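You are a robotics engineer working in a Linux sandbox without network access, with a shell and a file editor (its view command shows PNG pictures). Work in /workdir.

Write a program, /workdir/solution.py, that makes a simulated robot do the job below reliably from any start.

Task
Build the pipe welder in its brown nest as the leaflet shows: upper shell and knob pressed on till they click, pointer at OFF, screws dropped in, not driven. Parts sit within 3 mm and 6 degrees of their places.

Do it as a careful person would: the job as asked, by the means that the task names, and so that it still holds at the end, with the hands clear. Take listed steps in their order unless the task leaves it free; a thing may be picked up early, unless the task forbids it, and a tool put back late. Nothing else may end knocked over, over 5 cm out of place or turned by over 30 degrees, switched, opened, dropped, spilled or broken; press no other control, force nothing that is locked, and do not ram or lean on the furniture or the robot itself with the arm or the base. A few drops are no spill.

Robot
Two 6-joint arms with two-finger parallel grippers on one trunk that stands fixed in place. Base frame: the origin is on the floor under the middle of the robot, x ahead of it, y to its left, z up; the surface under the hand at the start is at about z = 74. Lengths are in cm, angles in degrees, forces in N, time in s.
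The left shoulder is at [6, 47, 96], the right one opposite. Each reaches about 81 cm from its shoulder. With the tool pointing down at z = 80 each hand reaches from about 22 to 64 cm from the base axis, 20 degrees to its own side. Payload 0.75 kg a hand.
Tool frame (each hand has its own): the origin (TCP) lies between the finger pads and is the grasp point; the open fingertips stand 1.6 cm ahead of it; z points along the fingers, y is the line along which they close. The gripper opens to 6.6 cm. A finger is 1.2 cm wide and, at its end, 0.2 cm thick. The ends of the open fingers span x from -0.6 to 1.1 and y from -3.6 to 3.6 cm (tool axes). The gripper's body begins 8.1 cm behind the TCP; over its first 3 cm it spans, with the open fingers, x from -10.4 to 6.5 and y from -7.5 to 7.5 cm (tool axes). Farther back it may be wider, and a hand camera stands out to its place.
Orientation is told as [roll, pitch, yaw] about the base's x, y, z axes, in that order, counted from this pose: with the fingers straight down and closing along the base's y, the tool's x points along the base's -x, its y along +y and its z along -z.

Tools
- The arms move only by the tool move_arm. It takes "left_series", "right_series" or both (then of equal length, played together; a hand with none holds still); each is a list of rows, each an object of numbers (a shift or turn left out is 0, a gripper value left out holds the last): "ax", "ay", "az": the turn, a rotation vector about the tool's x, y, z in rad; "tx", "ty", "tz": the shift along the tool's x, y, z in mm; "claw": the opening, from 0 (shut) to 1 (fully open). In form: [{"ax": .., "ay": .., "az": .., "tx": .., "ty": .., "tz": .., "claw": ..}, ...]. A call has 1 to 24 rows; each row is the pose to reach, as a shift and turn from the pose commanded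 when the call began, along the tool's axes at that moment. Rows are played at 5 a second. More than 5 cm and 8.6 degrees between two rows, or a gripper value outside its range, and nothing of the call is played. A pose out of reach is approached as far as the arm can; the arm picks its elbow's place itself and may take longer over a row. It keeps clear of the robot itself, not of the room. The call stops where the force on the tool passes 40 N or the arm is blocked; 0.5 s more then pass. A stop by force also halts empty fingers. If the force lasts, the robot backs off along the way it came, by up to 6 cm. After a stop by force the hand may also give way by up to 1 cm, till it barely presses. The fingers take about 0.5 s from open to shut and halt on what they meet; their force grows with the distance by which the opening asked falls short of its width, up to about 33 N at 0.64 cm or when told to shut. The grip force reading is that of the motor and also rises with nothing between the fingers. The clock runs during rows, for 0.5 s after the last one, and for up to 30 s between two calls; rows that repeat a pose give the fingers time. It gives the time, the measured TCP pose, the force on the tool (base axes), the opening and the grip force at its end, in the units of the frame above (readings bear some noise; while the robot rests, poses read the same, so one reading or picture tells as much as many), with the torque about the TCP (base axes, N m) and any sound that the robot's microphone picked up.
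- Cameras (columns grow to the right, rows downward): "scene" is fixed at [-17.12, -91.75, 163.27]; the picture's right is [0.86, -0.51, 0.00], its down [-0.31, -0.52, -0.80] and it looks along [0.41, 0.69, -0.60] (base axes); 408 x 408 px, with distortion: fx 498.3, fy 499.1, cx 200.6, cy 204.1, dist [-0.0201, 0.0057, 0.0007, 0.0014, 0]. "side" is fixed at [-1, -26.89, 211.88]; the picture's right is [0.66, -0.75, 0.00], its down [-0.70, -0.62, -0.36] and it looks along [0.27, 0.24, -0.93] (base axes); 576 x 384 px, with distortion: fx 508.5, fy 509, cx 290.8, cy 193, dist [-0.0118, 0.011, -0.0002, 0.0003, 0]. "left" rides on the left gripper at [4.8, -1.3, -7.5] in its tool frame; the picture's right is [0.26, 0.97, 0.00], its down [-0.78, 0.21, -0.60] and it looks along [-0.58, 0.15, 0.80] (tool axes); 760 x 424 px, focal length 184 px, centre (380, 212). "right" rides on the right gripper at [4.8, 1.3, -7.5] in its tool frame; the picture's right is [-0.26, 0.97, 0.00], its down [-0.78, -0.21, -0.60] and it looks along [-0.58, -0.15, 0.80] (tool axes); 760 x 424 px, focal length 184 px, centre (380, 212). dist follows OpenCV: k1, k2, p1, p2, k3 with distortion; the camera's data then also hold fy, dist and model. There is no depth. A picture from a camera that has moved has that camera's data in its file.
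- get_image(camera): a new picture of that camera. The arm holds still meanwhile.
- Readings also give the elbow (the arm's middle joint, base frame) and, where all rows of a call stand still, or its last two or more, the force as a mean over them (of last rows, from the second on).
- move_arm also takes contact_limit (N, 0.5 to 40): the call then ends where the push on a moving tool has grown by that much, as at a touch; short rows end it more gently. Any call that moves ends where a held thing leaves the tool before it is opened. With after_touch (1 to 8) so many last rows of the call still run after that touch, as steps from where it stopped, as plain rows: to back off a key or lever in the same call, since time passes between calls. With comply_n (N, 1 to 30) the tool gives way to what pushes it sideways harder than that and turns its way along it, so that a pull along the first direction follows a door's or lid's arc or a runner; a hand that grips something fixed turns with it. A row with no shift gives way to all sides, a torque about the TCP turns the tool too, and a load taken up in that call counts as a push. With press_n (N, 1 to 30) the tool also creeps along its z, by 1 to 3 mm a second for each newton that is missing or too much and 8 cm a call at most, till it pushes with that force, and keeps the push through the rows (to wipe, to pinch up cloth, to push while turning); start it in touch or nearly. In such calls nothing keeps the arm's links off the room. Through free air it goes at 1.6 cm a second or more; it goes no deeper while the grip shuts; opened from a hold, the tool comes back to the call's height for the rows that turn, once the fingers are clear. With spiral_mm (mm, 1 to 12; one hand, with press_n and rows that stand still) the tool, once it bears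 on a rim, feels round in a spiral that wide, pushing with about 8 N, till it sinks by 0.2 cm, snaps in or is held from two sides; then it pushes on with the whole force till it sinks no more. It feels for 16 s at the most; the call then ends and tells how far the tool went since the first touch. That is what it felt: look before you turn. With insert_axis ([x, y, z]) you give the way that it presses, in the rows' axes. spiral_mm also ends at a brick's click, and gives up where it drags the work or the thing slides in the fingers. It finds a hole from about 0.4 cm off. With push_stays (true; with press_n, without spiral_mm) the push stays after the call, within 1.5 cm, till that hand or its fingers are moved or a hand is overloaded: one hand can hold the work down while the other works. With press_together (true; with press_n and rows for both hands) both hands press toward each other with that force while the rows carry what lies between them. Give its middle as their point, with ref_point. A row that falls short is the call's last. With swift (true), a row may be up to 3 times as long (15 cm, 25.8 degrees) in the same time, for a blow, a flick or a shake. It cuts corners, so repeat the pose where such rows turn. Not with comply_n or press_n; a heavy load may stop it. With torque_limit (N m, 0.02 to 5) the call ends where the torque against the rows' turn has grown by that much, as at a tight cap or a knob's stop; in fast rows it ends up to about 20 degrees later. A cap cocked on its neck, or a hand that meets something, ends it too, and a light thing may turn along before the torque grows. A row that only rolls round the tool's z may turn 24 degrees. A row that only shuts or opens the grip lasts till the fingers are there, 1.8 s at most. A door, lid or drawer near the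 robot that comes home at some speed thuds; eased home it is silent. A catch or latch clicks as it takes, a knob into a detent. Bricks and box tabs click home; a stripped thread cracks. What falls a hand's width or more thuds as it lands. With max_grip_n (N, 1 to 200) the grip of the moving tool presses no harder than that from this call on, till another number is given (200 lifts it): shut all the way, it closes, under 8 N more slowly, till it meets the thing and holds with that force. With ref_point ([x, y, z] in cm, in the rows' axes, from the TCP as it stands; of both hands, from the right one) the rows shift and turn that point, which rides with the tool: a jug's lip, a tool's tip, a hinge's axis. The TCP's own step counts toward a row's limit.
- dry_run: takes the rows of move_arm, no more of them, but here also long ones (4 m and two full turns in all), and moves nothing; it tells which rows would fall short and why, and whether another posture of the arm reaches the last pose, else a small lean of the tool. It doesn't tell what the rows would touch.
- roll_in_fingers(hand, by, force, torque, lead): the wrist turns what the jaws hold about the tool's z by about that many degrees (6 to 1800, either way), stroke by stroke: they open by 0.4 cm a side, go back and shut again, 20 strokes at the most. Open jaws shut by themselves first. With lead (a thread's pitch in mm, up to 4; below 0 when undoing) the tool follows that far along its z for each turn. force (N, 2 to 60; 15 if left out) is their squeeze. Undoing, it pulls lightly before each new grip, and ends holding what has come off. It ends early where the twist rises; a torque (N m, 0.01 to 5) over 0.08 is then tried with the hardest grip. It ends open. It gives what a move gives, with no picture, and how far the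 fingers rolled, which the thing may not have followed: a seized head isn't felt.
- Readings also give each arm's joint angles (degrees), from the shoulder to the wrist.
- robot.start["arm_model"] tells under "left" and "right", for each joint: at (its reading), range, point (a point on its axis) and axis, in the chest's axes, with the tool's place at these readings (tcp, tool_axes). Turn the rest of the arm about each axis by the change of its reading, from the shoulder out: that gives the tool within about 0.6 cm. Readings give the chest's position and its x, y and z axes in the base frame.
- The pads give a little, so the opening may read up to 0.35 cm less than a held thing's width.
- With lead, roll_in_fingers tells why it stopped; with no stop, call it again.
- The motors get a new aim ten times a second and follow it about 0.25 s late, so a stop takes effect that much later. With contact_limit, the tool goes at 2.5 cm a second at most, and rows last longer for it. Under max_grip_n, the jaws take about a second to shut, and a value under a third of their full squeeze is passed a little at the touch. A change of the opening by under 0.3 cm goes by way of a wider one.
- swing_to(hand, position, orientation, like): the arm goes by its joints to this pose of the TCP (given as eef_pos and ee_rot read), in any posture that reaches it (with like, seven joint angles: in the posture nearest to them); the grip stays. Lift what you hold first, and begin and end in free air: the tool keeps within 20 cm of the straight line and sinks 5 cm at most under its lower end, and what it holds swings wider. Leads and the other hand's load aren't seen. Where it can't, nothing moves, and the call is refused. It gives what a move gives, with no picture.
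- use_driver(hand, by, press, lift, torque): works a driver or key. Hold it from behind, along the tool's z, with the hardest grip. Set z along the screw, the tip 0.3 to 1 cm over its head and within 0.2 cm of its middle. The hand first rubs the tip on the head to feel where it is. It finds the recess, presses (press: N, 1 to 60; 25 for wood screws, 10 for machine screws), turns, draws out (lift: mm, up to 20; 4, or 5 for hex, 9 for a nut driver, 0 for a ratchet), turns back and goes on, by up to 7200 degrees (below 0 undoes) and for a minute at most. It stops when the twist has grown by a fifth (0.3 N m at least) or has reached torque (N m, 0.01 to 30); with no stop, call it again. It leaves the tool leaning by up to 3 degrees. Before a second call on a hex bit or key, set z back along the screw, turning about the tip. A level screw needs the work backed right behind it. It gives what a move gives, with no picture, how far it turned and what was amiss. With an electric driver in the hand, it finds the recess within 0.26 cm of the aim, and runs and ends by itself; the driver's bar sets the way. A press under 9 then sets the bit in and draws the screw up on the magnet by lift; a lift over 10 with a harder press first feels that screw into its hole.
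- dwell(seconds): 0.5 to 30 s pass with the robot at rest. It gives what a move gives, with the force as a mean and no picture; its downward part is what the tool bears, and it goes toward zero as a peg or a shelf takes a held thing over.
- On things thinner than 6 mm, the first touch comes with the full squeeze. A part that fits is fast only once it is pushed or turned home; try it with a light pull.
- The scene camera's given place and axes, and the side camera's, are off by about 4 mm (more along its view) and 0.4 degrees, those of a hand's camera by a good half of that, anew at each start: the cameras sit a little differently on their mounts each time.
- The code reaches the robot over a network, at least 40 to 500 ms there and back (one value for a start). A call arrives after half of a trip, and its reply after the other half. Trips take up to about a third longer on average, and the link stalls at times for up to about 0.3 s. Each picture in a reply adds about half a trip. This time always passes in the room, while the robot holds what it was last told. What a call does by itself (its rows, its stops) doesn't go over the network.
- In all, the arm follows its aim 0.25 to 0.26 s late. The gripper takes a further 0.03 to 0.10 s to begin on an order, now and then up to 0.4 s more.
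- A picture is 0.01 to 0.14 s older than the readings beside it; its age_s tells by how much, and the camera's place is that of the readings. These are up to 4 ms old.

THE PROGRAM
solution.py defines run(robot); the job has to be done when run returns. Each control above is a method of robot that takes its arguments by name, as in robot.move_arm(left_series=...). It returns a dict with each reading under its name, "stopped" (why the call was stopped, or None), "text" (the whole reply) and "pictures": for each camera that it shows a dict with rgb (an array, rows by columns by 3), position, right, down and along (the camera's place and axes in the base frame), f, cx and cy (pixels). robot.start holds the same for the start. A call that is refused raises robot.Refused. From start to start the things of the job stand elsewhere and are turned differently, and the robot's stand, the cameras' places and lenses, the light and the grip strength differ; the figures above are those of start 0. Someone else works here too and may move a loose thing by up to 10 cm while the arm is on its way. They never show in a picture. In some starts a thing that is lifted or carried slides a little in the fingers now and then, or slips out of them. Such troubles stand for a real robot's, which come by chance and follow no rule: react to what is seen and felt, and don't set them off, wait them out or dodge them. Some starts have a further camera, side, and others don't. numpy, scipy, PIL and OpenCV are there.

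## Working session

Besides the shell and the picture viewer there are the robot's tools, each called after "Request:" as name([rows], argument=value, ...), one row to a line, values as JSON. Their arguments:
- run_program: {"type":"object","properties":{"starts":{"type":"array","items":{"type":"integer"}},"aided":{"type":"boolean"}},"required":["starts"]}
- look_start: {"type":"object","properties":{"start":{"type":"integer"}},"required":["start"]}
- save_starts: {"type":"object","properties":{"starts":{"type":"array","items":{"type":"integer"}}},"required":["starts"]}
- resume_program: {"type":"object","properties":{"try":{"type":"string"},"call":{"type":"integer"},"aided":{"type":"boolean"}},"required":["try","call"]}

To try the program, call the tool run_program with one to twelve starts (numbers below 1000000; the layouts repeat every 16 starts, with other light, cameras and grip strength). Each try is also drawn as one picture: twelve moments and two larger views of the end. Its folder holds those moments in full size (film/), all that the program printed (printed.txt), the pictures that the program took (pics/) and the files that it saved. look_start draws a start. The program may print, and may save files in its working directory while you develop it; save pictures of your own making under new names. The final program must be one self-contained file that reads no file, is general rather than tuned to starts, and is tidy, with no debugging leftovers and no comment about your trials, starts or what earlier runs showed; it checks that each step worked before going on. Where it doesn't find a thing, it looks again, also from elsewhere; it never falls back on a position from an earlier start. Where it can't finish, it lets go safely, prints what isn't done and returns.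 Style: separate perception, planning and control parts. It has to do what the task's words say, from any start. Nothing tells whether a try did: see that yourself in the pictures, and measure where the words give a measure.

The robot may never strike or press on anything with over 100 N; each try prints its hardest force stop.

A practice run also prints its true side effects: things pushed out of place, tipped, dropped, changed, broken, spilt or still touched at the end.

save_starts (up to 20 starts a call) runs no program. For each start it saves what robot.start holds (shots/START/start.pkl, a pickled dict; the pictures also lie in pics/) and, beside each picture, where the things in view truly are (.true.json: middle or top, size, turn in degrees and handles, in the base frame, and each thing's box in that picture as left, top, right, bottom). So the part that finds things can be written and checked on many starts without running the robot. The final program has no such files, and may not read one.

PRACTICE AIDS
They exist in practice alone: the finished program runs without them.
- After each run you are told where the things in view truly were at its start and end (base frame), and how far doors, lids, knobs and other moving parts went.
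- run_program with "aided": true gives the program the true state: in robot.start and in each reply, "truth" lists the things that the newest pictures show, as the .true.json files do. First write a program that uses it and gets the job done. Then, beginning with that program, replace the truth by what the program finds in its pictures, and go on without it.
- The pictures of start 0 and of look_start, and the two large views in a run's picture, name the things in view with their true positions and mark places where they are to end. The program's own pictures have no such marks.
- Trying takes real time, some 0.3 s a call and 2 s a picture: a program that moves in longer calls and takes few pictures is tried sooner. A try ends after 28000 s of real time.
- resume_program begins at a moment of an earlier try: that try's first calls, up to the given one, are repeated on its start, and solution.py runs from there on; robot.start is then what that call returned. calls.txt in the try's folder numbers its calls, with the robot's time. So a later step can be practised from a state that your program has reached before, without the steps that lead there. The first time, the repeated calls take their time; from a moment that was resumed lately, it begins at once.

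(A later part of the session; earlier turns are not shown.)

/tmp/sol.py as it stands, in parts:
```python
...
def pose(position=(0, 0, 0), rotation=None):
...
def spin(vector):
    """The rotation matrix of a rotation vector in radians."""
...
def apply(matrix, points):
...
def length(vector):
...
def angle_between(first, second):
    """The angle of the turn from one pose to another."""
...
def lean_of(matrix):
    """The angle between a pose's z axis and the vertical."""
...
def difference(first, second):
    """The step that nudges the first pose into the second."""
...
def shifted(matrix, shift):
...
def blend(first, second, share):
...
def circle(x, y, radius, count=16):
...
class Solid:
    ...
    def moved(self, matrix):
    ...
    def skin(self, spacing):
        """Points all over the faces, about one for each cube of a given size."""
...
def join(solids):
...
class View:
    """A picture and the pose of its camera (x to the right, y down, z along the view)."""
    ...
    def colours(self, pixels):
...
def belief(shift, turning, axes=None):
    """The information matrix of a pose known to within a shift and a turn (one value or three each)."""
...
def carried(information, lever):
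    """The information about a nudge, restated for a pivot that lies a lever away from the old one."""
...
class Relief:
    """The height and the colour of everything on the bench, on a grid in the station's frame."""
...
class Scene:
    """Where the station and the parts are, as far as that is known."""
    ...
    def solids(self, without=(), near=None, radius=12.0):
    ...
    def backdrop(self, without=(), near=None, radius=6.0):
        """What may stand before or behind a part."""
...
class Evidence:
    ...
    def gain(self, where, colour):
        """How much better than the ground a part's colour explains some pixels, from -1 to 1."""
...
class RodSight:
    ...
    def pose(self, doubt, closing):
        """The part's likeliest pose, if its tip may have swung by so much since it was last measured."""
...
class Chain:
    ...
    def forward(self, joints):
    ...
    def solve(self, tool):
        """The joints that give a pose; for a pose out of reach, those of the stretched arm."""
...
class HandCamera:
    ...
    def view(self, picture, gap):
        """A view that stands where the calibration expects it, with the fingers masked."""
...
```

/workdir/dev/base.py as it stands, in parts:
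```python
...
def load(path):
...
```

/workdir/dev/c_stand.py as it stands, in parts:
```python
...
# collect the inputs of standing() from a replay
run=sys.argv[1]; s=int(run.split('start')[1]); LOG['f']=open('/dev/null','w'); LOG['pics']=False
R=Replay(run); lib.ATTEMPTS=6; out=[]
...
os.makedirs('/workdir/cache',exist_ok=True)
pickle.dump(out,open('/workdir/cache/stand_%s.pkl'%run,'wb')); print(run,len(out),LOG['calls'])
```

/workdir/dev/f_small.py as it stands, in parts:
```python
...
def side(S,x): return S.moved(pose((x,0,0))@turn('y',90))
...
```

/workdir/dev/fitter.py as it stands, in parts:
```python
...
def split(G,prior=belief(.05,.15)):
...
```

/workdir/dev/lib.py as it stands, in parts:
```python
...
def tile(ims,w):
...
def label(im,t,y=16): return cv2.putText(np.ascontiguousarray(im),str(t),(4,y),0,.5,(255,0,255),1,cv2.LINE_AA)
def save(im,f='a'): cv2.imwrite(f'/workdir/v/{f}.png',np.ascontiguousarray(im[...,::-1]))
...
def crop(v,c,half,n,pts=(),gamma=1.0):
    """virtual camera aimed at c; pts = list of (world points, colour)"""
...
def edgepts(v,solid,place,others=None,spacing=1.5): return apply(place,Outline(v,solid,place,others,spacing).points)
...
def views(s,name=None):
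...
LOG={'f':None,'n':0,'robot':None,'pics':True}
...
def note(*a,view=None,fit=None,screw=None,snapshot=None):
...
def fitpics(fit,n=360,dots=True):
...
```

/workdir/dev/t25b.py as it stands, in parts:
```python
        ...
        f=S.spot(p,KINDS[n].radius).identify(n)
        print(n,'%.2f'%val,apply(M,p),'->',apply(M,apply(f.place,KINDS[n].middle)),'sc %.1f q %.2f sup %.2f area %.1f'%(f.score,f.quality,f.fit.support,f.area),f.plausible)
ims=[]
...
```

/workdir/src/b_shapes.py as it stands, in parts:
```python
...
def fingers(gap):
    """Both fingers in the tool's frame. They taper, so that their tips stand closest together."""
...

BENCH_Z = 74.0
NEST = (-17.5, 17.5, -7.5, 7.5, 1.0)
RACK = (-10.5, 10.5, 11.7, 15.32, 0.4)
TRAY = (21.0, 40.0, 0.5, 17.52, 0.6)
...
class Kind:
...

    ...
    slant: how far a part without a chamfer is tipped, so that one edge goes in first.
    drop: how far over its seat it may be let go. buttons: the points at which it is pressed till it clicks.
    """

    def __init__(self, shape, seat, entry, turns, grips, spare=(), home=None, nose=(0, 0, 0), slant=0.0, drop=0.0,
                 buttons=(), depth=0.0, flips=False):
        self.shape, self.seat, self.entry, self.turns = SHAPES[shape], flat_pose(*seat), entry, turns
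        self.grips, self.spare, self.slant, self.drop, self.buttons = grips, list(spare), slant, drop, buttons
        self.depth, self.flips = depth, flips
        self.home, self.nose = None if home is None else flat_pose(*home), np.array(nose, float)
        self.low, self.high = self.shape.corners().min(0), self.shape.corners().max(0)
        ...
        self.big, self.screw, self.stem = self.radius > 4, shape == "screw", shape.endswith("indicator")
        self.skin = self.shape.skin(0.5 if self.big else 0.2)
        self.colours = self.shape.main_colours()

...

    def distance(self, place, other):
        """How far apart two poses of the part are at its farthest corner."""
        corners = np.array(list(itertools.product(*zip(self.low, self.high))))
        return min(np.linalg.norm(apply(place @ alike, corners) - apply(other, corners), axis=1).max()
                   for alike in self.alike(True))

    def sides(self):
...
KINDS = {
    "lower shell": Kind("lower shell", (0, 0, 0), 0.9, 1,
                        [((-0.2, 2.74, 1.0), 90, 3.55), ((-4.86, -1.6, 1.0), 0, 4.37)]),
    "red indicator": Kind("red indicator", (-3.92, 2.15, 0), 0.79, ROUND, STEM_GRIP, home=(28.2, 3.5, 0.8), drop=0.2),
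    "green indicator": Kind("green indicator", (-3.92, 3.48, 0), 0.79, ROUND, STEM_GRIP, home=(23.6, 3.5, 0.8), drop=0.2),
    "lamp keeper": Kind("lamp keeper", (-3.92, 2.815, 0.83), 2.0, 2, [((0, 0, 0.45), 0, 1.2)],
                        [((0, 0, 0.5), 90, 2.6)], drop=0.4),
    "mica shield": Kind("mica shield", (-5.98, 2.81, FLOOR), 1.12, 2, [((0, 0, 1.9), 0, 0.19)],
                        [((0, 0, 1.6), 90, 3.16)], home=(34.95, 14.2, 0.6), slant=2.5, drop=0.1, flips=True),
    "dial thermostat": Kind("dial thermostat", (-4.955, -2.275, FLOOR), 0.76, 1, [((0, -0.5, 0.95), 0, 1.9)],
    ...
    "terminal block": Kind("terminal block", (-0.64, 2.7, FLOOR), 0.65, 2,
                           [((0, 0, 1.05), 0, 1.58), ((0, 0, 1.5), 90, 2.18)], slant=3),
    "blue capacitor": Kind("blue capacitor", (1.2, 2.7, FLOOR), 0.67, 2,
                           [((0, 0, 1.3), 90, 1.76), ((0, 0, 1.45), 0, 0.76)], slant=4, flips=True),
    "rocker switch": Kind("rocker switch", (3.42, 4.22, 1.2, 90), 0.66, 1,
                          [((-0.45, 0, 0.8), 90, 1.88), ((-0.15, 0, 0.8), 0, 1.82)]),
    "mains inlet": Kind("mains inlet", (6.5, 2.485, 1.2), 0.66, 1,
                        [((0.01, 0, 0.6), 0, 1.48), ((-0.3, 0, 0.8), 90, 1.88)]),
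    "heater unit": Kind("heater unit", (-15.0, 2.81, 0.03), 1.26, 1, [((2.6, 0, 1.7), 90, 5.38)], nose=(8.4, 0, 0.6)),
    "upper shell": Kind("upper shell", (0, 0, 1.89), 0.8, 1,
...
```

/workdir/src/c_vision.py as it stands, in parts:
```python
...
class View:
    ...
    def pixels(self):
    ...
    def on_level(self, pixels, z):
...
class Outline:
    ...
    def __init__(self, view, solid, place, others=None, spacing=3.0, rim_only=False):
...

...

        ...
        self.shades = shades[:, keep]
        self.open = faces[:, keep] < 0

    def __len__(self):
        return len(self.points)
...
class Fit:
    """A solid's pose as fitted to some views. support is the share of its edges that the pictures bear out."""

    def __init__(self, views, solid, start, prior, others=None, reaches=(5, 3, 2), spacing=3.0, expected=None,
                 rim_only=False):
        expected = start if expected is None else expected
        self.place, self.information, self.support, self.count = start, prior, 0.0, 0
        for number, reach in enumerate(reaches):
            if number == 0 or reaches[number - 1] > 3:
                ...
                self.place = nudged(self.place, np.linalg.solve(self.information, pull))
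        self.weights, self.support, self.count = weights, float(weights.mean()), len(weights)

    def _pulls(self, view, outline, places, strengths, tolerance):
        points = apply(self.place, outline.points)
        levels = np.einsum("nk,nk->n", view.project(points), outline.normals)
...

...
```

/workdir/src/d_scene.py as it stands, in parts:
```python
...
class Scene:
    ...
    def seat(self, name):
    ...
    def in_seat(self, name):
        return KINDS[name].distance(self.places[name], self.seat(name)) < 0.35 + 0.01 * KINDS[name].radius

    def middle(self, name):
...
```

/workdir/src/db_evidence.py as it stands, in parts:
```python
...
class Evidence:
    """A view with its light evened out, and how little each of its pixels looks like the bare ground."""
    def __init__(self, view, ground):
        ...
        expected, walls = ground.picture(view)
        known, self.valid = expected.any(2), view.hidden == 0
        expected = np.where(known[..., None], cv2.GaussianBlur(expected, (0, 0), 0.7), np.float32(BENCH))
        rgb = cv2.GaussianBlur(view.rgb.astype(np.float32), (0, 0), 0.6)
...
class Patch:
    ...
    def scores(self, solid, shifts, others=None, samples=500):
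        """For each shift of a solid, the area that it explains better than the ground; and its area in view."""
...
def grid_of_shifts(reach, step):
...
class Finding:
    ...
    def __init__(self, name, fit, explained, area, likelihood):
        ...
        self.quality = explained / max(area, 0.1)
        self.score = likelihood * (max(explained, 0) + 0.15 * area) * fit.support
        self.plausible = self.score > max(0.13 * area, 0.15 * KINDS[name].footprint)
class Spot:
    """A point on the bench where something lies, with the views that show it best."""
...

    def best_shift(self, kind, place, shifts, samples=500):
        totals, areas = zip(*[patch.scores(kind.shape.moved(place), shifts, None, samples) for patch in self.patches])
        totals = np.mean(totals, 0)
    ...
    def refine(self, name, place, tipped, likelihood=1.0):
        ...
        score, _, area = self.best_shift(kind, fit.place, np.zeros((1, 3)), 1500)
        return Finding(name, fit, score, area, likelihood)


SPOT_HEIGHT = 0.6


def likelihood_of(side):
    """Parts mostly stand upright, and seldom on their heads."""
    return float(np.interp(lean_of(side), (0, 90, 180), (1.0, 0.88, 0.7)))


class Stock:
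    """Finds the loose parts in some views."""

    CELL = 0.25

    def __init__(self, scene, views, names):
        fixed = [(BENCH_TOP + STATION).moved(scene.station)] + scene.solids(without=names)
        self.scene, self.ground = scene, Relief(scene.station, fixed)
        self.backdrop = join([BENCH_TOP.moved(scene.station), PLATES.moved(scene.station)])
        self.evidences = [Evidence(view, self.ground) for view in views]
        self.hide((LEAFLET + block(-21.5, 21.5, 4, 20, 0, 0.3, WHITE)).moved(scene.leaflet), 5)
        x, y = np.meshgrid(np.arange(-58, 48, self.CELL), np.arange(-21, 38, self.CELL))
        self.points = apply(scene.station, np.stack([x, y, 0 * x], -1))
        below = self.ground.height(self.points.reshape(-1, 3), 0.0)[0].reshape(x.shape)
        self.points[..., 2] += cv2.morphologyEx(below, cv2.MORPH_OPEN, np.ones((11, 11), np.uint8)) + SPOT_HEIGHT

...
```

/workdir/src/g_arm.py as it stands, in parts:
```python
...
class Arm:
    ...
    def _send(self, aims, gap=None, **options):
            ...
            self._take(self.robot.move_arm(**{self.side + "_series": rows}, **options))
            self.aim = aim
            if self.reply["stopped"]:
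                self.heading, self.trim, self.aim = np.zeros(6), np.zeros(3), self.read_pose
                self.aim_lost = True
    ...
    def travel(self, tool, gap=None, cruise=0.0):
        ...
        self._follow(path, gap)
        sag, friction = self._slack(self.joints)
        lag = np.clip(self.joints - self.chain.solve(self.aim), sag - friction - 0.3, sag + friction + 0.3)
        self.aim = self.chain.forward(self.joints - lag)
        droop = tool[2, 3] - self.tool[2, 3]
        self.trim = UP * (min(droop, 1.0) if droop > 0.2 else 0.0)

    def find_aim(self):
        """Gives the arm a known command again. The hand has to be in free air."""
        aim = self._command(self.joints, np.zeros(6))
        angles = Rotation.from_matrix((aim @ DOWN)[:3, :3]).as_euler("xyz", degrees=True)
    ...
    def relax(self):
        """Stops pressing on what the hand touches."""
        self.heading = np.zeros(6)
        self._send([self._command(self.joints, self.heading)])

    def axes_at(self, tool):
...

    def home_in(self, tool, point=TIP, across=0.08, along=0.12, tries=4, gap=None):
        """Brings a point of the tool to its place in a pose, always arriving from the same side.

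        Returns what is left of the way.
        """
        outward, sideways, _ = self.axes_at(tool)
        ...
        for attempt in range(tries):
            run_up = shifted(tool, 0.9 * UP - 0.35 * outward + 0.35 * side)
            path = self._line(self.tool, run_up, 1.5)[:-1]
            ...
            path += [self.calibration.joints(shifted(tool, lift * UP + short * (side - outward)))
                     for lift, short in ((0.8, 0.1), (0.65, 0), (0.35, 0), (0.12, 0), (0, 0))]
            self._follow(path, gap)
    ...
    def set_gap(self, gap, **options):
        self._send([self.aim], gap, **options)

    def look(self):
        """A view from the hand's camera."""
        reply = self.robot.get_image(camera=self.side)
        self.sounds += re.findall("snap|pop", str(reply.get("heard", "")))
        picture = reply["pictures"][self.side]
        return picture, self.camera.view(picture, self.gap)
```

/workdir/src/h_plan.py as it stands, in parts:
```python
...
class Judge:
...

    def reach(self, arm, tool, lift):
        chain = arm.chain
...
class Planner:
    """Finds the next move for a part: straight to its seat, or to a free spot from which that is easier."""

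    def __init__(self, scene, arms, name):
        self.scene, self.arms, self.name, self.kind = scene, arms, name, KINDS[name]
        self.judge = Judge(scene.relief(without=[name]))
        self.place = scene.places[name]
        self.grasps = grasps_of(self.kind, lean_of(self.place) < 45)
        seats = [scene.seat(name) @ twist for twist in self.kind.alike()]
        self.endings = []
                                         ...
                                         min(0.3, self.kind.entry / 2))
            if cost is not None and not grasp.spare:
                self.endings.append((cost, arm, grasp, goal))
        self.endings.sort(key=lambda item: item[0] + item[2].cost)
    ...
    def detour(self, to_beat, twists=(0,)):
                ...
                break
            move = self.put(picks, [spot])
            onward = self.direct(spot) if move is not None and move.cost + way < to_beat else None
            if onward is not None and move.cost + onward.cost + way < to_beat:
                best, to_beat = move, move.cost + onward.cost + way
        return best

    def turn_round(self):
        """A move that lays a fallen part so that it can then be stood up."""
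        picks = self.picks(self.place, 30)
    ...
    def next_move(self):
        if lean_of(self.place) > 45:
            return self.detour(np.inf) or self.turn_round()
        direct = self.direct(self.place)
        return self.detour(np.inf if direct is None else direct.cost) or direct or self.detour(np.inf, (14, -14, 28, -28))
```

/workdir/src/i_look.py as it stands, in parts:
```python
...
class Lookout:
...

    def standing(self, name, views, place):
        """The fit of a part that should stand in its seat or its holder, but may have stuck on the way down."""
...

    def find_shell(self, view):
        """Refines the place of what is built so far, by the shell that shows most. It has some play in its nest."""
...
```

```bash
cd /workdir; python - <<'E'
import re
def sub(f,a,b,n=1):
    s=open(f).read(); assert s.count(a)==n,(f,a,s.count(a)); open(f,'w').write(s.replace(a,b))
f='src/g_arm.py'
sub(f,'''            self.aim = aim
            if self.reply["stopped"]:''','''            self.aim = aim
            self.aim_lost |= "out of reach" in self.reply["text"]
            if self.reply["stopped"]:''')
sub(f,'''        sag, friction = self._slack(self.joints)
        lag = np.clip(self.joints - self.chain.solve(self.aim), sag - friction - 0.3, sag + friction + 0.3)
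        self.aim = self.chain.forward(self.joints - lag)
        droop = tool[2, 3] - self.tool[2, 3]
        self.trim = UP * (min(droop, 1.0) if droop > 0.2 else 0.0)
''','''        droop = tool[2, 3] - self.tool[2, 3]
        if self.aim_lost:
            self.find_aim()
        elif droop > 0.2:
            self.trim = UP * min(droop, 1.0)
''')
sub(f,'''        """Stops pressing on what the hand touches."""
        self.heading = np.zeros(6)
        self._send([self._command(self.joints, self.heading)])
''','''        """Stops pressing on what the hand touches, without lifting it."""
        eased = self._command(self.joints, np.zeros(6))
        share = min(1.0, (0.6 + 0.055 * max(self.force[2], 0)) / max(eased[2, 3] - self.aim[2, 3], 0.1))
        self.heading = self.heading * (1 - share)
        self._send([blend(self.aim, eased, share)])
''')
sub(f,'''    def home_in(self, tool, point=TIP, across=0.08, along=0.12, tries=4, gap=None):
        """Brings a point of the tool to its place in a pose, always arriving from the same side.

        Returns what is left of the way.
        """''','''    def home_in(self, tool, point=TIP, across=0.08, along=0.12, tries=4, gap=None, clear=0.0):
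        """Brings a point of the tool to its place in a pose, always arriving from the same side.

        clear lengthens the straight way down. Returns what is left of the way.
        """''')
sub(f,'''shifted(tool, 0.9 * UP - 0.35''','''shifted(tool, (0.9 + clear) * UP - 0.35''')
sub(f,'''((0.8, 0.1), (0.65, 0), (0.35, 0), (0.12, 0), (0, 0))]''','''((0.8 + clear, 0.1), (0.65 + clear, 0), (0.35 + clear / 3, 0), (0.12, 0), (0, 0))]''')
sub(f,'''        self._send([self.aim], gap, **options)

''','''        self._send([self.aim], gap, **options)

    def close(self, gap, gently):
        """Grips. A gentle start lets the part settle between the fingers."""
        for force in (7, 200) if gently else (200,):
            self.set_gap(gap, max_grip_n=force)

''')
f='src/c_vision.py'
sub(f,'''        self.open = faces[:, keep] < 0
''','''        self.open = faces[:, keep] < 0
        self.marks = (own.all(0) & ~step & ~crease)[keep]
''')
sub(f,'''    """A solid's pose as fitted to some views. support is the share of its edges that the pictures bear out."""
''','''    """A solid's pose as fitted to some views.

    support is the share of its edges that the pictures bear out. In credit, marks on its faces count as a bonus.
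    """
''')
sub(f,'''        self.place, self.information, self.support, self.count = start, prior, 0.0, 0
''','''        self.place, self.information, self.support, self.credit, self.count = start, prior, 0.0, 0.0, 0
''')
sub(f,'''float(weights.mean()), len(weights)
''','''float(weights.mean()), len(weights)
        marks = np.concatenate([outline.marks for _, outline, _, _ in seen])
        self.credit = float(np.sum(np.where(marks, 0.5 * (weights - 0.2), weights)) / max(np.sum(~marks), 6))
''')
f='src/db_evidence.py'
sub(f,'''        known, self.valid = expected.any(2), view.hidden == 0
''','''        known = expected.any(2)
        self.valid = (view.hidden == 0) & (view.on_level(view.pixels(), BENCH_Z)[..., 0] > BENCH_NEAR_EDGE)
''')
sub(f,'''+ 0.15 * area) * fit.support''','''+ 0.15 * area) * fit.credit''')
sub('src/b_shapes.py','''BENCH_Z = 74.0
''','''BENCH_Z = 74.0
BENCH_NEAR_EDGE = 17.3
''')
E
cat dev/t_stock.py; ls /tmp/sv*.pkl /tmp/prep*.pkl; cat /tmp/c1.txt /tmp/c2.txt
```

```text
from lib import *
LOOSE=[n for n,k in KINDS.items() if k.home is None]
for s in map(int,sys.argv[1:]):
    V,st,M=survey_of(s); T=truth(s); sc=Scene(st); sc.leaflet=find_leaflet(V,st); t0=time.time()
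    K=Stock(sc,V,LOOSE); F=K.take(LOOSE); o=[]; ims=[]
    for n in LOOSE:
        t=T[n]
        if n not in F: o.append(n+' MISSING'); continue
        f=F[n]; e=apply(f.place,KINDS[n].middle)-apply(M,t['centre']); dy=wrap(yaw_of(inverse(M)@f.place)-t['yaw'],360/KINDS[n].turns); tl=lean_of(f.place)
        bad=length(e)>.35 or abs(tl-t['tilt'])>6 or (abs(dy)>8 and t['tilt']<45 and KINDS[n].turns<9)
        if bad: o.append('\n   BAD %s err %s yaw %.0f tilt %.0f/%d sc %.1f q %.2f sup %.2f'%(n,e.round(1),dy,tl,t['tilt'],f.score,f.quality,f.fit.support))
        else: o.insert(0,'%s:%.2f'%(n[:4],f.quality))
        ims.append(label(fitpics(f.fit,140)[0],'%d %s'%(s,n[:8])))
    print(s,'%.0fs'%(time.time()-t0),*o,flush=True)
    pickle.dump((ims,K.scores),open('/tmp/ims%d.pkl'%s,'wb'))
/tmp/prep25.pkl
/tmp/sv0.pkl
/tmp/sv1.pkl
/tmp/sv10.pkl
/tmp/sv11.pkl
/tmp/sv12.pkl
/tmp/sv13.pkl
/tmp/sv14.pkl
/tmp/sv15.pkl
/tmp/sv2.pkl
/tmp/sv3.pkl
/tmp/sv4.pkl
/tmp/sv5.pkl
/tmp/sv6.pkl
/tmp/sv7.pkl
/tmp/sv8.pkl
/tmp/sv9.pkl
025_start18 20 1135
025_start27 22 783
```

```bash
cd /workdir; python - <<'E'
def sub(f,a,b,n=1):
    s=open(f).read(); assert s.count(a)==n,(f,a,s.count(a)); open(f,'w').write(s.replace(a,b))
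f='src/b_shapes.py'
sub(f,'''    drop: how far over its seat it may be let go. buttons: the points at which it is pressed till it clicks.
    """
''','''    drop: how far over its seat it may be let go. buttons: the points at which it is pressed till it clicks.
    crown: the point at which it is pressed if it sticks on the way down. weight: what the hand feels of it, in N.
    """
''')
sub(f,'''                 buttons=(), depth=0.0, flips=False):''','''                 buttons=(), crown=None, depth=0.0, flips=False, weight=0.0):''')
sub(f,'''        self.depth, self.flips = depth, flips
''','''        self.crown, self.depth, self.flips, self.weight = crown, depth, flips, weight
''')
sub(f,'''        self.skin = self.shape.skin(''','''        self.stands = home is None
        self.skin = self.shape.skin(''')
sub(f,'''    def distance(self, place, other):
        """How far apart two poses of the part are at its farthest corner."""
        corners = np.array(list(itertools.product(*zip(self.low, self.high))))
        return min(np.linalg.norm(apply(place @ alike, corners) - apply(other, corners), axis=1).max()
                   for alike in self.alike(True))
''','''    def offset(self, place, other):
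        """How a pose of the part lies from another: sideways, upward, and turned."""
        shift = apply(place, self.middle) - apply(other, self.middle)
        return length(shift[:2]), shift[2], min(angle_between(place @ alike, other) for alike in self.alike(True))
''')
sub(f,'''[((0, 0, 0.5), 90, 2.6)], drop=0.4),''','''[((0, 0, 0.5), 90, 2.6)], drop=0.4, crown=(0, 0, 1.19)),''')
sub(f,'''slant=2.5, drop=0.1, flips=True),''','''slant=2.5, drop=0.1, flips=True,
                        crown=(0, 0, 2.79)),''')
sub(f,'''((0, 0, 1.5), 90, 2.18)], slant=3),''','''((0, 0, 1.5), 90, 2.18)], slant=3, crown=(0, 0, 1.98)),''')
sub(f,'''((0, 0, 1.45), 0, 0.76)], slant=4, flips=True),''','''((0, 0, 1.45), 0, 0.76)], slant=4, flips=True,
                           crown=(0, 0, 1.96)),''')
sub(f,'''[((-0.45, 0, 0.8), 90, 1.88), ((-0.15, 0, 0.8), 0, 1.82)]),''','''[((-0.5, 0, 0.8), 90, 1.88), ((-0.15, 0, 0.8), 0, 1.82)], crown=(0.1, 0, 1.29)),''')
sub(f,'''((-0.3, 0, 0.8), 90, 1.88)]),''','''((-0.36, 0, 0.8), 90, 1.88)], crown=(0.2, 0, 1.29)),''')
sub(f,'''90, 5.38)], nose=(8.4, 0, 0.6)),''','''90, 5.38)], nose=(8.4, 0, 0.6),
                        crown=(5.7, 0, 3.48), weight=2.0),''')

f='src/d_scene.py'
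sub(f,'''        return KINDS[name].distance(self.places[name], self.seat(name)) < 0.35 + 0.01 * KINDS[name].radius
''','''        """Whether a part sits in its seat. One with a catch rests a little high until it is pressed."""
        kind = KINDS[name]
        aside, lift, turned = kind.offset(self.places[name], self.seat(name))
        return aside < 0.28 and lift < (0.45 if kind.buttons else 0.3) and turned < (4.5 if kind.big else 9)

    def over_seat(self, name):
        """Whether a part has gone part of the way into its seat."""
        aside, lift, turned = KINDS[name].offset(self.places[name], self.seat(name))
        return aside < 0.45 and lift < 1.6 and turned < (13 if KINDS[name].big else 22)

    def stands(self, name):
        """The poses in which something holds a part: its seat, and its holder if it has one."""
        return [self.seat(name)] + ([] if KINDS[name].home is None else [self.station @ KINDS[name].home])
''')

f='src/h_plan.py'
sub(f,'''    def reach(self, arm, tool, lift):''','''    def opening(self, tool, least):
        """The opening with which the fingers best come down round a part."""
        spare = next((spare for spare in (0.9, 0.6, 0.3) if self.fingers_room(tool, least + spare, 0.4) > 0), 0)
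        return min(least + spare, FULL_GAP)

    def reach(self, arm, tool, lift):''')
sub(f,'''    """Finds the next move for a part: straight to its seat, or to a free spot from which that is easier."""

    def __init__(self, scene, arms, name):''','''    """Finds the next move for a part: straight to its seat, or to a free spot from which that is easier.

    Grasps like those that have failed count as dearer.
    """

    def __init__(self, scene, arms, name, failed=()):''')
sub(f,'''        seats = [scene.seat(name) @ twist''','''        for grasp, other in itertools.product(self.grasps, failed):
            grasp.cost += (other.width == grasp.width) * (10 if abs(other.lean - grasp.lean) < 10 else 5)
        seats = [scene.seat(name) @ twist''')
sub(f,'''            if cost is not None and not grasp.spare:
                self.endings.append((cost, arm, grasp, goal))''','''            if cost is not None and not (grasp.spare and self.kind.stands):
                self.endings.append((cost + 2 * DETOUR * grasp.spare, arm, grasp, goal))''')
sub(f,'''                move = self.put(picks, [spot])
                if move is not None:
                    onward''','''                move = self.put(picks, [spot])
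                if move is not None and not self.kind.stands:
                    if self.direct(spot):
                        return move
                elif move is not None:
                    onward''')
sub(f,'''        """A move that lays a fallen part so that it can then be stood up."""''','''        """A move that lays a fallen part so that it can then be stood up, or taken to its seat."""''')
sub(f,'''        if lean_of(self.place) > 45:
            return self.detour(np.inf) or self.turn_round()
''','''        if not self.kind.stands:
            return self.direct(self.place) or (self.turn_round() if lean_of(self.place) > 45 else None)
        if lean_of(self.place) > 45:
            return self.detour(np.inf) or self.turn_round()
''')
E
cat /tmp/c1.txt /tmp/c2.txt
```

```text
025_start18 20 1135
025_start27 22 783
```

```bash
cd /workdir; python - <<'E'
def sub(f,a,b,n=1):
    s=open(f).read(); assert s.count(a)==n,(f,a,s.count(a)); open(f,'w').write(s.replace(a,b))
f='src/db_evidence.py'
sub(f,'''    def best_shift(self, kind, place, shifts, samples=500):
        totals, areas = zip(*[patch.scores(kind.shape.moved(place), shifts, None, samples) for patch in self.patches])''',
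'''    def best_shift(self, kind, place, shifts, samples=500, others=None):
        totals, areas = zip(*[patch.scores(kind.shape.moved(place), shifts, others, samples) for patch in self.patches])''')
sub(f,'''        return Finding(name, fit, score, area, likelihood)

''','''        return Finding(name, fit, score, area, likelihood)

    def standing(self, name, place):
        """The pose of a part that should stand in its seat or its holder, but may lean or have stuck on the way."""
        kind = KINDS[name]
        middle, floor = apply(place, kind.middle), apply(place, kind.skin)[:, 2].min()
        foot = middle * [1, 1, 0] + (floor + 0.5) * UP
        leans = [(0, 0)] + [axis for lean in ((4, 9) if kind.big else (11, 22, 33)) for axis in circle(0, 0, lean, 8)]
        rough = []
        for lean, lift in itertools.product(leans, (0.0, 0.45, 0.9)):
            tipped = pose(foot, spin(np.radians([*lean, 0]))) @ pose(-foot) @ place
            tipped = shifted(tipped, (floor + lift - apply(tipped, kind.skin)[:, 2].min()) * UP)
            rough.append(self.best_shift(kind, tipped, grid_of_shifts(0.1, 0.1), 300, self.backdrop))

        def finding(start, shift, turning, likelihood):
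            prior = carried(belief(shift, turning), start[:3, 3] - apply(start, kind.middle))
            fit = Fit([patch.view for patch in self.patches], kind.shape, start, prior, self.backdrop,
                      (6, 4, 3, 2) if kind.big else (4, 3, 2), 3.0 if kind.big else 2.0)
            score, _, area = self.best_shift(kind, fit.place, np.zeros((1, 3)), 1500, self.backdrop)
            return Finding(name, fit, score, area, likelihood)

        stuck = [finding(start, 0.12, 4.0, 0.85) for _, start, _ in sorted(rough[1:], key=lambda item: -item[0])[:4]]
        self.all = [finding(place, 0.1, 2.0, 1.0)] + stuck
        return max(self.all, key=lambda found: found.score)

''')
f='src/i_look.py'
a=open(f).read()
i=a.index('    def standing(self'); j=a.index('    def find_shell')
a=a[:i]+'''    def spot(self, name, views, place):
        """What some views show round a pose of a part, set against all else that is there."""
        kind, scene = KINDS[name], self.scene
        ground = Relief(scene.station, [(BENCH_TOP + STATION).moved(scene.station)] + scene.solids([name]))
        middle = apply(place, kind.middle)
        return Spot(middle, [Evidence(view, ground) for view in views], ground, scene.backdrop([name], middle),
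                    kind.radius + 0.3)

    def standing(self, name, views, place):
        """The finding of a part in or over one of its stands, or None if the views don't show that place."""
        spot = self.spot(name, views, place)
        found = spot.standing(name, place) if spot.patches else None
        note("standing", name, *(["sc %.1f q %.2f sup %.2f" % (found.score, found.quality, found.fit.support), difference(place, found.place), found.plausible] if found else []), fit=found and found.fit)
        return found

    def shows(self, name, view, place):
        """How well a view's colours bear out a part in a pose, from -1 to 1."""
        spot = self.spot(name, [view], place)
        if not spot.patches:
            return 0.0
        explained, _, area = spot.best_shift(KINDS[name], place, np.zeros((1, 3)), 1500, spot.backdrop)
        note("shows", name, "%.2f of %.1f" % (explained / max(area, 0.1), area))
        return explained / max(area, 0.1)

'''+a[j:]
open(f,'w').write(a)
E
cat > dev/t_stand.py <<'E'
from lib import *
LOG['f']=open('/dev/null','w'); LOG['pics']=False
sel=os.environ.get('SEL',''); ims=[]
for run in sys.argv[1:]:
    for d in pickle.load(open('/workdir/cache/stand_%s.pkl'%run.replace('_','_start'),'rb')):
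        n=d['name']; kind=KINDS[n]
        if not n.startswith(tuple(sel.split(','))): continue
        k=Lookout.__new__(Lookout); k.scene=sc=Scene.__new__(Scene); sc.__dict__=d['scene']; views=[]
        for x in d['views']: v=View.__new__(View); v.__dict__=x; views.append(v)
        t0=time.time(); sp=k.spot(n,views,d['place'])
        if not sp.patches: print(run,d['call'],n,'NO PATCH'); continue
        f=sp.standing(n,d['place']); sc.places[n]=f.place; t=d['truth']; mid=apply(d['place'],kind.middle)
        tr='(%4.1f %4.1f t%d)'%(10*length((t[0]-mid)[:2]),10*(t[0]-mid)[2],t[1]) if t else '(none)'
        good=t and length((t[0]-mid)[:2])<.3 and (t[0]-mid)[2]<.3 and t[1]<5
        a,l,tu=kind.offset(f.place,d['place']); ok=f.plausible and a<.28 and l<(.45 if kind.buttons else .3) and tu<(4.5 if kind.big else 9)
        if os.environ.get('ALL') or not (ok and good):
            print(run,d['call'],n[:8],len(views),'truth',tr,'est (%.1f %.1f t%.0f)'%(10*a,10*l,tu),'OK' if ok else 'no','' if bool(ok)==bool(good) else 'WRONG','q %.2f sup %.2f'%(f.quality,f.fit.support),'pl' if f.plausible else '--','|',' '.join('%.1f'%x.score for x in sp.all),'area %.1f'%f.area,flush=True)
            if f.fit.count: ims.append(label(fitpics(f.fit,200)[0],'%s %d'%(run,d['call'])))
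if ims: save(tile(ims[:24],6))
E
sleep 200; cat /tmp/c1.txt /tmp/c2.txt; cd dev; ALL=1 python t_stand.py 025_27
```

```text
025_start18 20 1135
025_start21 17 985
025_start22 27 774
025_start27 22 783
025_start30 27 879
025_start31 30 1068
Traceback (most recent call last):
  File "/workdir/dev/c_stand.py", line 6, in <module>
    old=Lookout.standing
        ^^^^^^^^^^^^^^^^
AttributeError: type object 'Lookout' has no attribute 'standing'
Traceback (most recent call last):
  File "/workdir/dev/c_stand.py", line 6, in <module>
    old=Lookout.standing
        ^^^^^^^^^^^^^^^^
AttributeError: type object 'Lookout' has no attribute 'standing'
Traceback (most recent call last):
  File "/workdir/dev/c_stand.py", line 6, in <module>
    old=Lookout.standing
        ^^^^^^^^^^^^^^^^
AttributeError: type object 'Lookout' has no attribute 'standing'
025_27 102 lower sh 1 truth ( 0.2 -0.8 t0) est (0.5 -0.0 t0) OK  q 0.76 sup 0.61 pl | 80.1 68.7 68.1 67.7 68.2 area 141.8
025_27 122 red indi 1 truth ( 1.2 -0.1 t0) est (0.4 0.1 t0) no WRONG q 0.48 sup 0.47 -- | 0.1 0.1 0.1 0.1 0.1 area 0.5
025_27 140 green in 1 truth ( 1.0  0.0 t0) est (1.6 4.2 t0) no WRONG q 0.27 sup 0.31 -- | 0.1 0.0 0.1 0.0 0.0 area 0.6
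025_27 168 lamp kee 1 truth ( 0.9  0.2 t0) est (0.9 0.1 t1) no WRONG q -0.06 sup 0.42 -- | 0.2 0.1 0.1 0.2 0.2 area 3.0
025_27 214 mica shi 1 truth ( 0.6  0.6 t0) est (0.4 -0.1 t0) no WRONG q -0.41 sup 0.72 -- | 0.2 0.1 0.1 0.1 0.1 area 1.6
025_27 247 dial the 1 truth ( 0.3  0.4 t0) est (0.1 0.1 t1) no WRONG q 0.17 sup 0.44 -- | 0.8 0.4 0.6 0.4 0.4 area 5.5
025_27 275 shaft bu 1 truth ( 1.1  0.6 t0) est (0.6 0.1 t0) OK  q 0.79 sup 0.66 pl | 0.9 0.3 0.3 0.4 0.5 area 1.5
025_27 304 terminal 1 truth ( 0.4  0.6 t0) est (0.7 0.3 t0) OK  q -0.03 sup 0.81 pl | 0.7 0.2 0.1 0.2 0.1 area 4.9
025_27 344 blue cap 1 truth ( 0.1  0.7 t0) est (0.1 -0.0 t0) OK  q 0.82 sup 0.81 pl | 1.6 1.1 0.9 0.9 1.1 area 1.8
025_27 375 rocker s 1 truth ( 0.3  0.2 t0) est (0.5 -0.3 t0) OK  q 0.19 sup 0.47 pl | 0.7 0.4 0.4 0.3 0.2 area 4.2
025_27 406 mains in 1 truth ( 0.8  0.1 t0) est (2.2 1.9 t11) no WRONG q 0.40 sup 0.35 pl | 0.5 0.5 0.5 0.3 0.4 area 3.3
025_27 437 heater u 1 truth ( 1.0  0.8 t0) est (1.1 0.6 t0) OK  q 0.42 sup 0.42 pl | 28.9 24.9 24.9 22.8 24.8 area 97.1
025_27 482 upper sh 1 truth ( 0.3  3.1 t2) est (0.3 1.6 t2) OK WRONG q 0.38 sup 0.62 pl | 21.0 12.9 16.9 10.3 12.6 area 62.1
025_27 486 upper sh 2 truth ( 0.3  3.1 t2) est (0.3 1.3 t2) OK WRONG q 0.29 sup 0.58 pl | 20.7 19.9 14.9 15.4 20.0 area 77.9
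025_27 508 upper sh 1 truth ( 0.7  3.1 t3) est (1.2 1.9 t3) OK WRONG q 0.39 sup 0.60 pl | 20.5 16.0 10.6 17.3 13.5 area 61.8
025_27 512 upper sh 2 truth ( 0.7  3.1 t3) est (1.0 1.6 t1) OK WRONG q 0.31 sup 0.58 pl | 21.5 21.2 19.2 16.2 20.2 area 78.5
025_27 534 upper sh 1 truth ( 0.3  1.1 t0) est (0.3 0.5 t0) OK  q 0.36 sup 0.61 pl | 19.0 16.5 16.4 15.4 15.4 area 60.8
025_27 565 pointer  1 truth (none) est (0.8 -0.3 t0) OK WRONG q 0.65 sup 0.56 pl | 2.4 1.5 1.4 1.4 1.5 area 5.4
025_27 591 screw 1 1 truth ( 0.3 -0.4 t0) est (0.2 -0.1 t0) no WRONG q 0.15 sup 0.45 -- | 0.0 0.0 0.0 0.0 0.0 area 0.3
025_27 648 screw 2 1 truth ( 0.9 -0.5 t0) est (0.1 -0.0 t0) no WRONG q 0.07 sup 0.47 -- | 0.0 0.0 0.0 0.0 0.0 area 0.3
025_27 757 screw 4 1 truth ( 1.2 -0.6 t0) est (0.1 0.0 t0) no WRONG q 0.17 sup 0.60 -- | 0.1 0.0 0.0 0.0 0.0 area 0.3
025_27 783 screw 5 1 truth ( 0.7 -0.5 t0) est (0.3 0.1 t0) no WRONG q 0.26 sup 0.42 -- | 0.1 0.0 0.0 0.0 0.0 area 0.3
```

```bash
cd /workdir/dev; cat > t_gain.py <<'E'
from lib import *
LOG['f']=open('/dev/null','w'); LOG['pics']=False
ims=[]
for a in sys.argv[1:]:
    run,call=a.split(':')
    d=[d for d in pickle.load(open('/workdir/cache/stand_%s.pkl'%run.replace('_','_start'),'rb')) if d['call']==int(call)][0]
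    n=d['name']; kind=KINDS[n]; k=Lookout.__new__(Lookout); k.scene=sc=Scene.__new__(Scene); sc.__dict__=d['scene']; views=[]
    for x in d['views']: v=View.__new__(View); v.__dict__=x; views.append(v)
    sp=k.spot(n,views,d['place']); e=sp.patches[0].evidence; v=e.view; c=apply(d['place'],kind.middle); raw=v.rgb
    f=sp.standing(n,d['place']); R=max(2.5,kind.radius*1.2)
    col=[label(crop(v,c,R,250,[(edgepts(v,kind.shape,f.place,sp.backdrop,2.5),(0,255,255))]),a)]
    v.rgb=e.rgb.astype(np.float32).clip(0,255).astype(np.uint8); col.append(crop(v,c,R,250))
    g=np.max([e.gain(np.s_[:,:],s*np.array(kind.colours[0])) for s in (1,.6)],0).astype(np.float32)
    v.rgb=(np.stack([(-g).clip(0,1),g.clip(0,1),e.surprise.astype(np.float32)*.5],-1)*255).astype(np.uint8); col.append(crop(v,c,R,250))
    ims.append(np.vstack(col))
save(np.hstack(ims))
E
python t_gain.py 025_27:140 025_27:168 025_27:214 025_27:304 025_27:375 025_27:406
```

```text
(no output)
```

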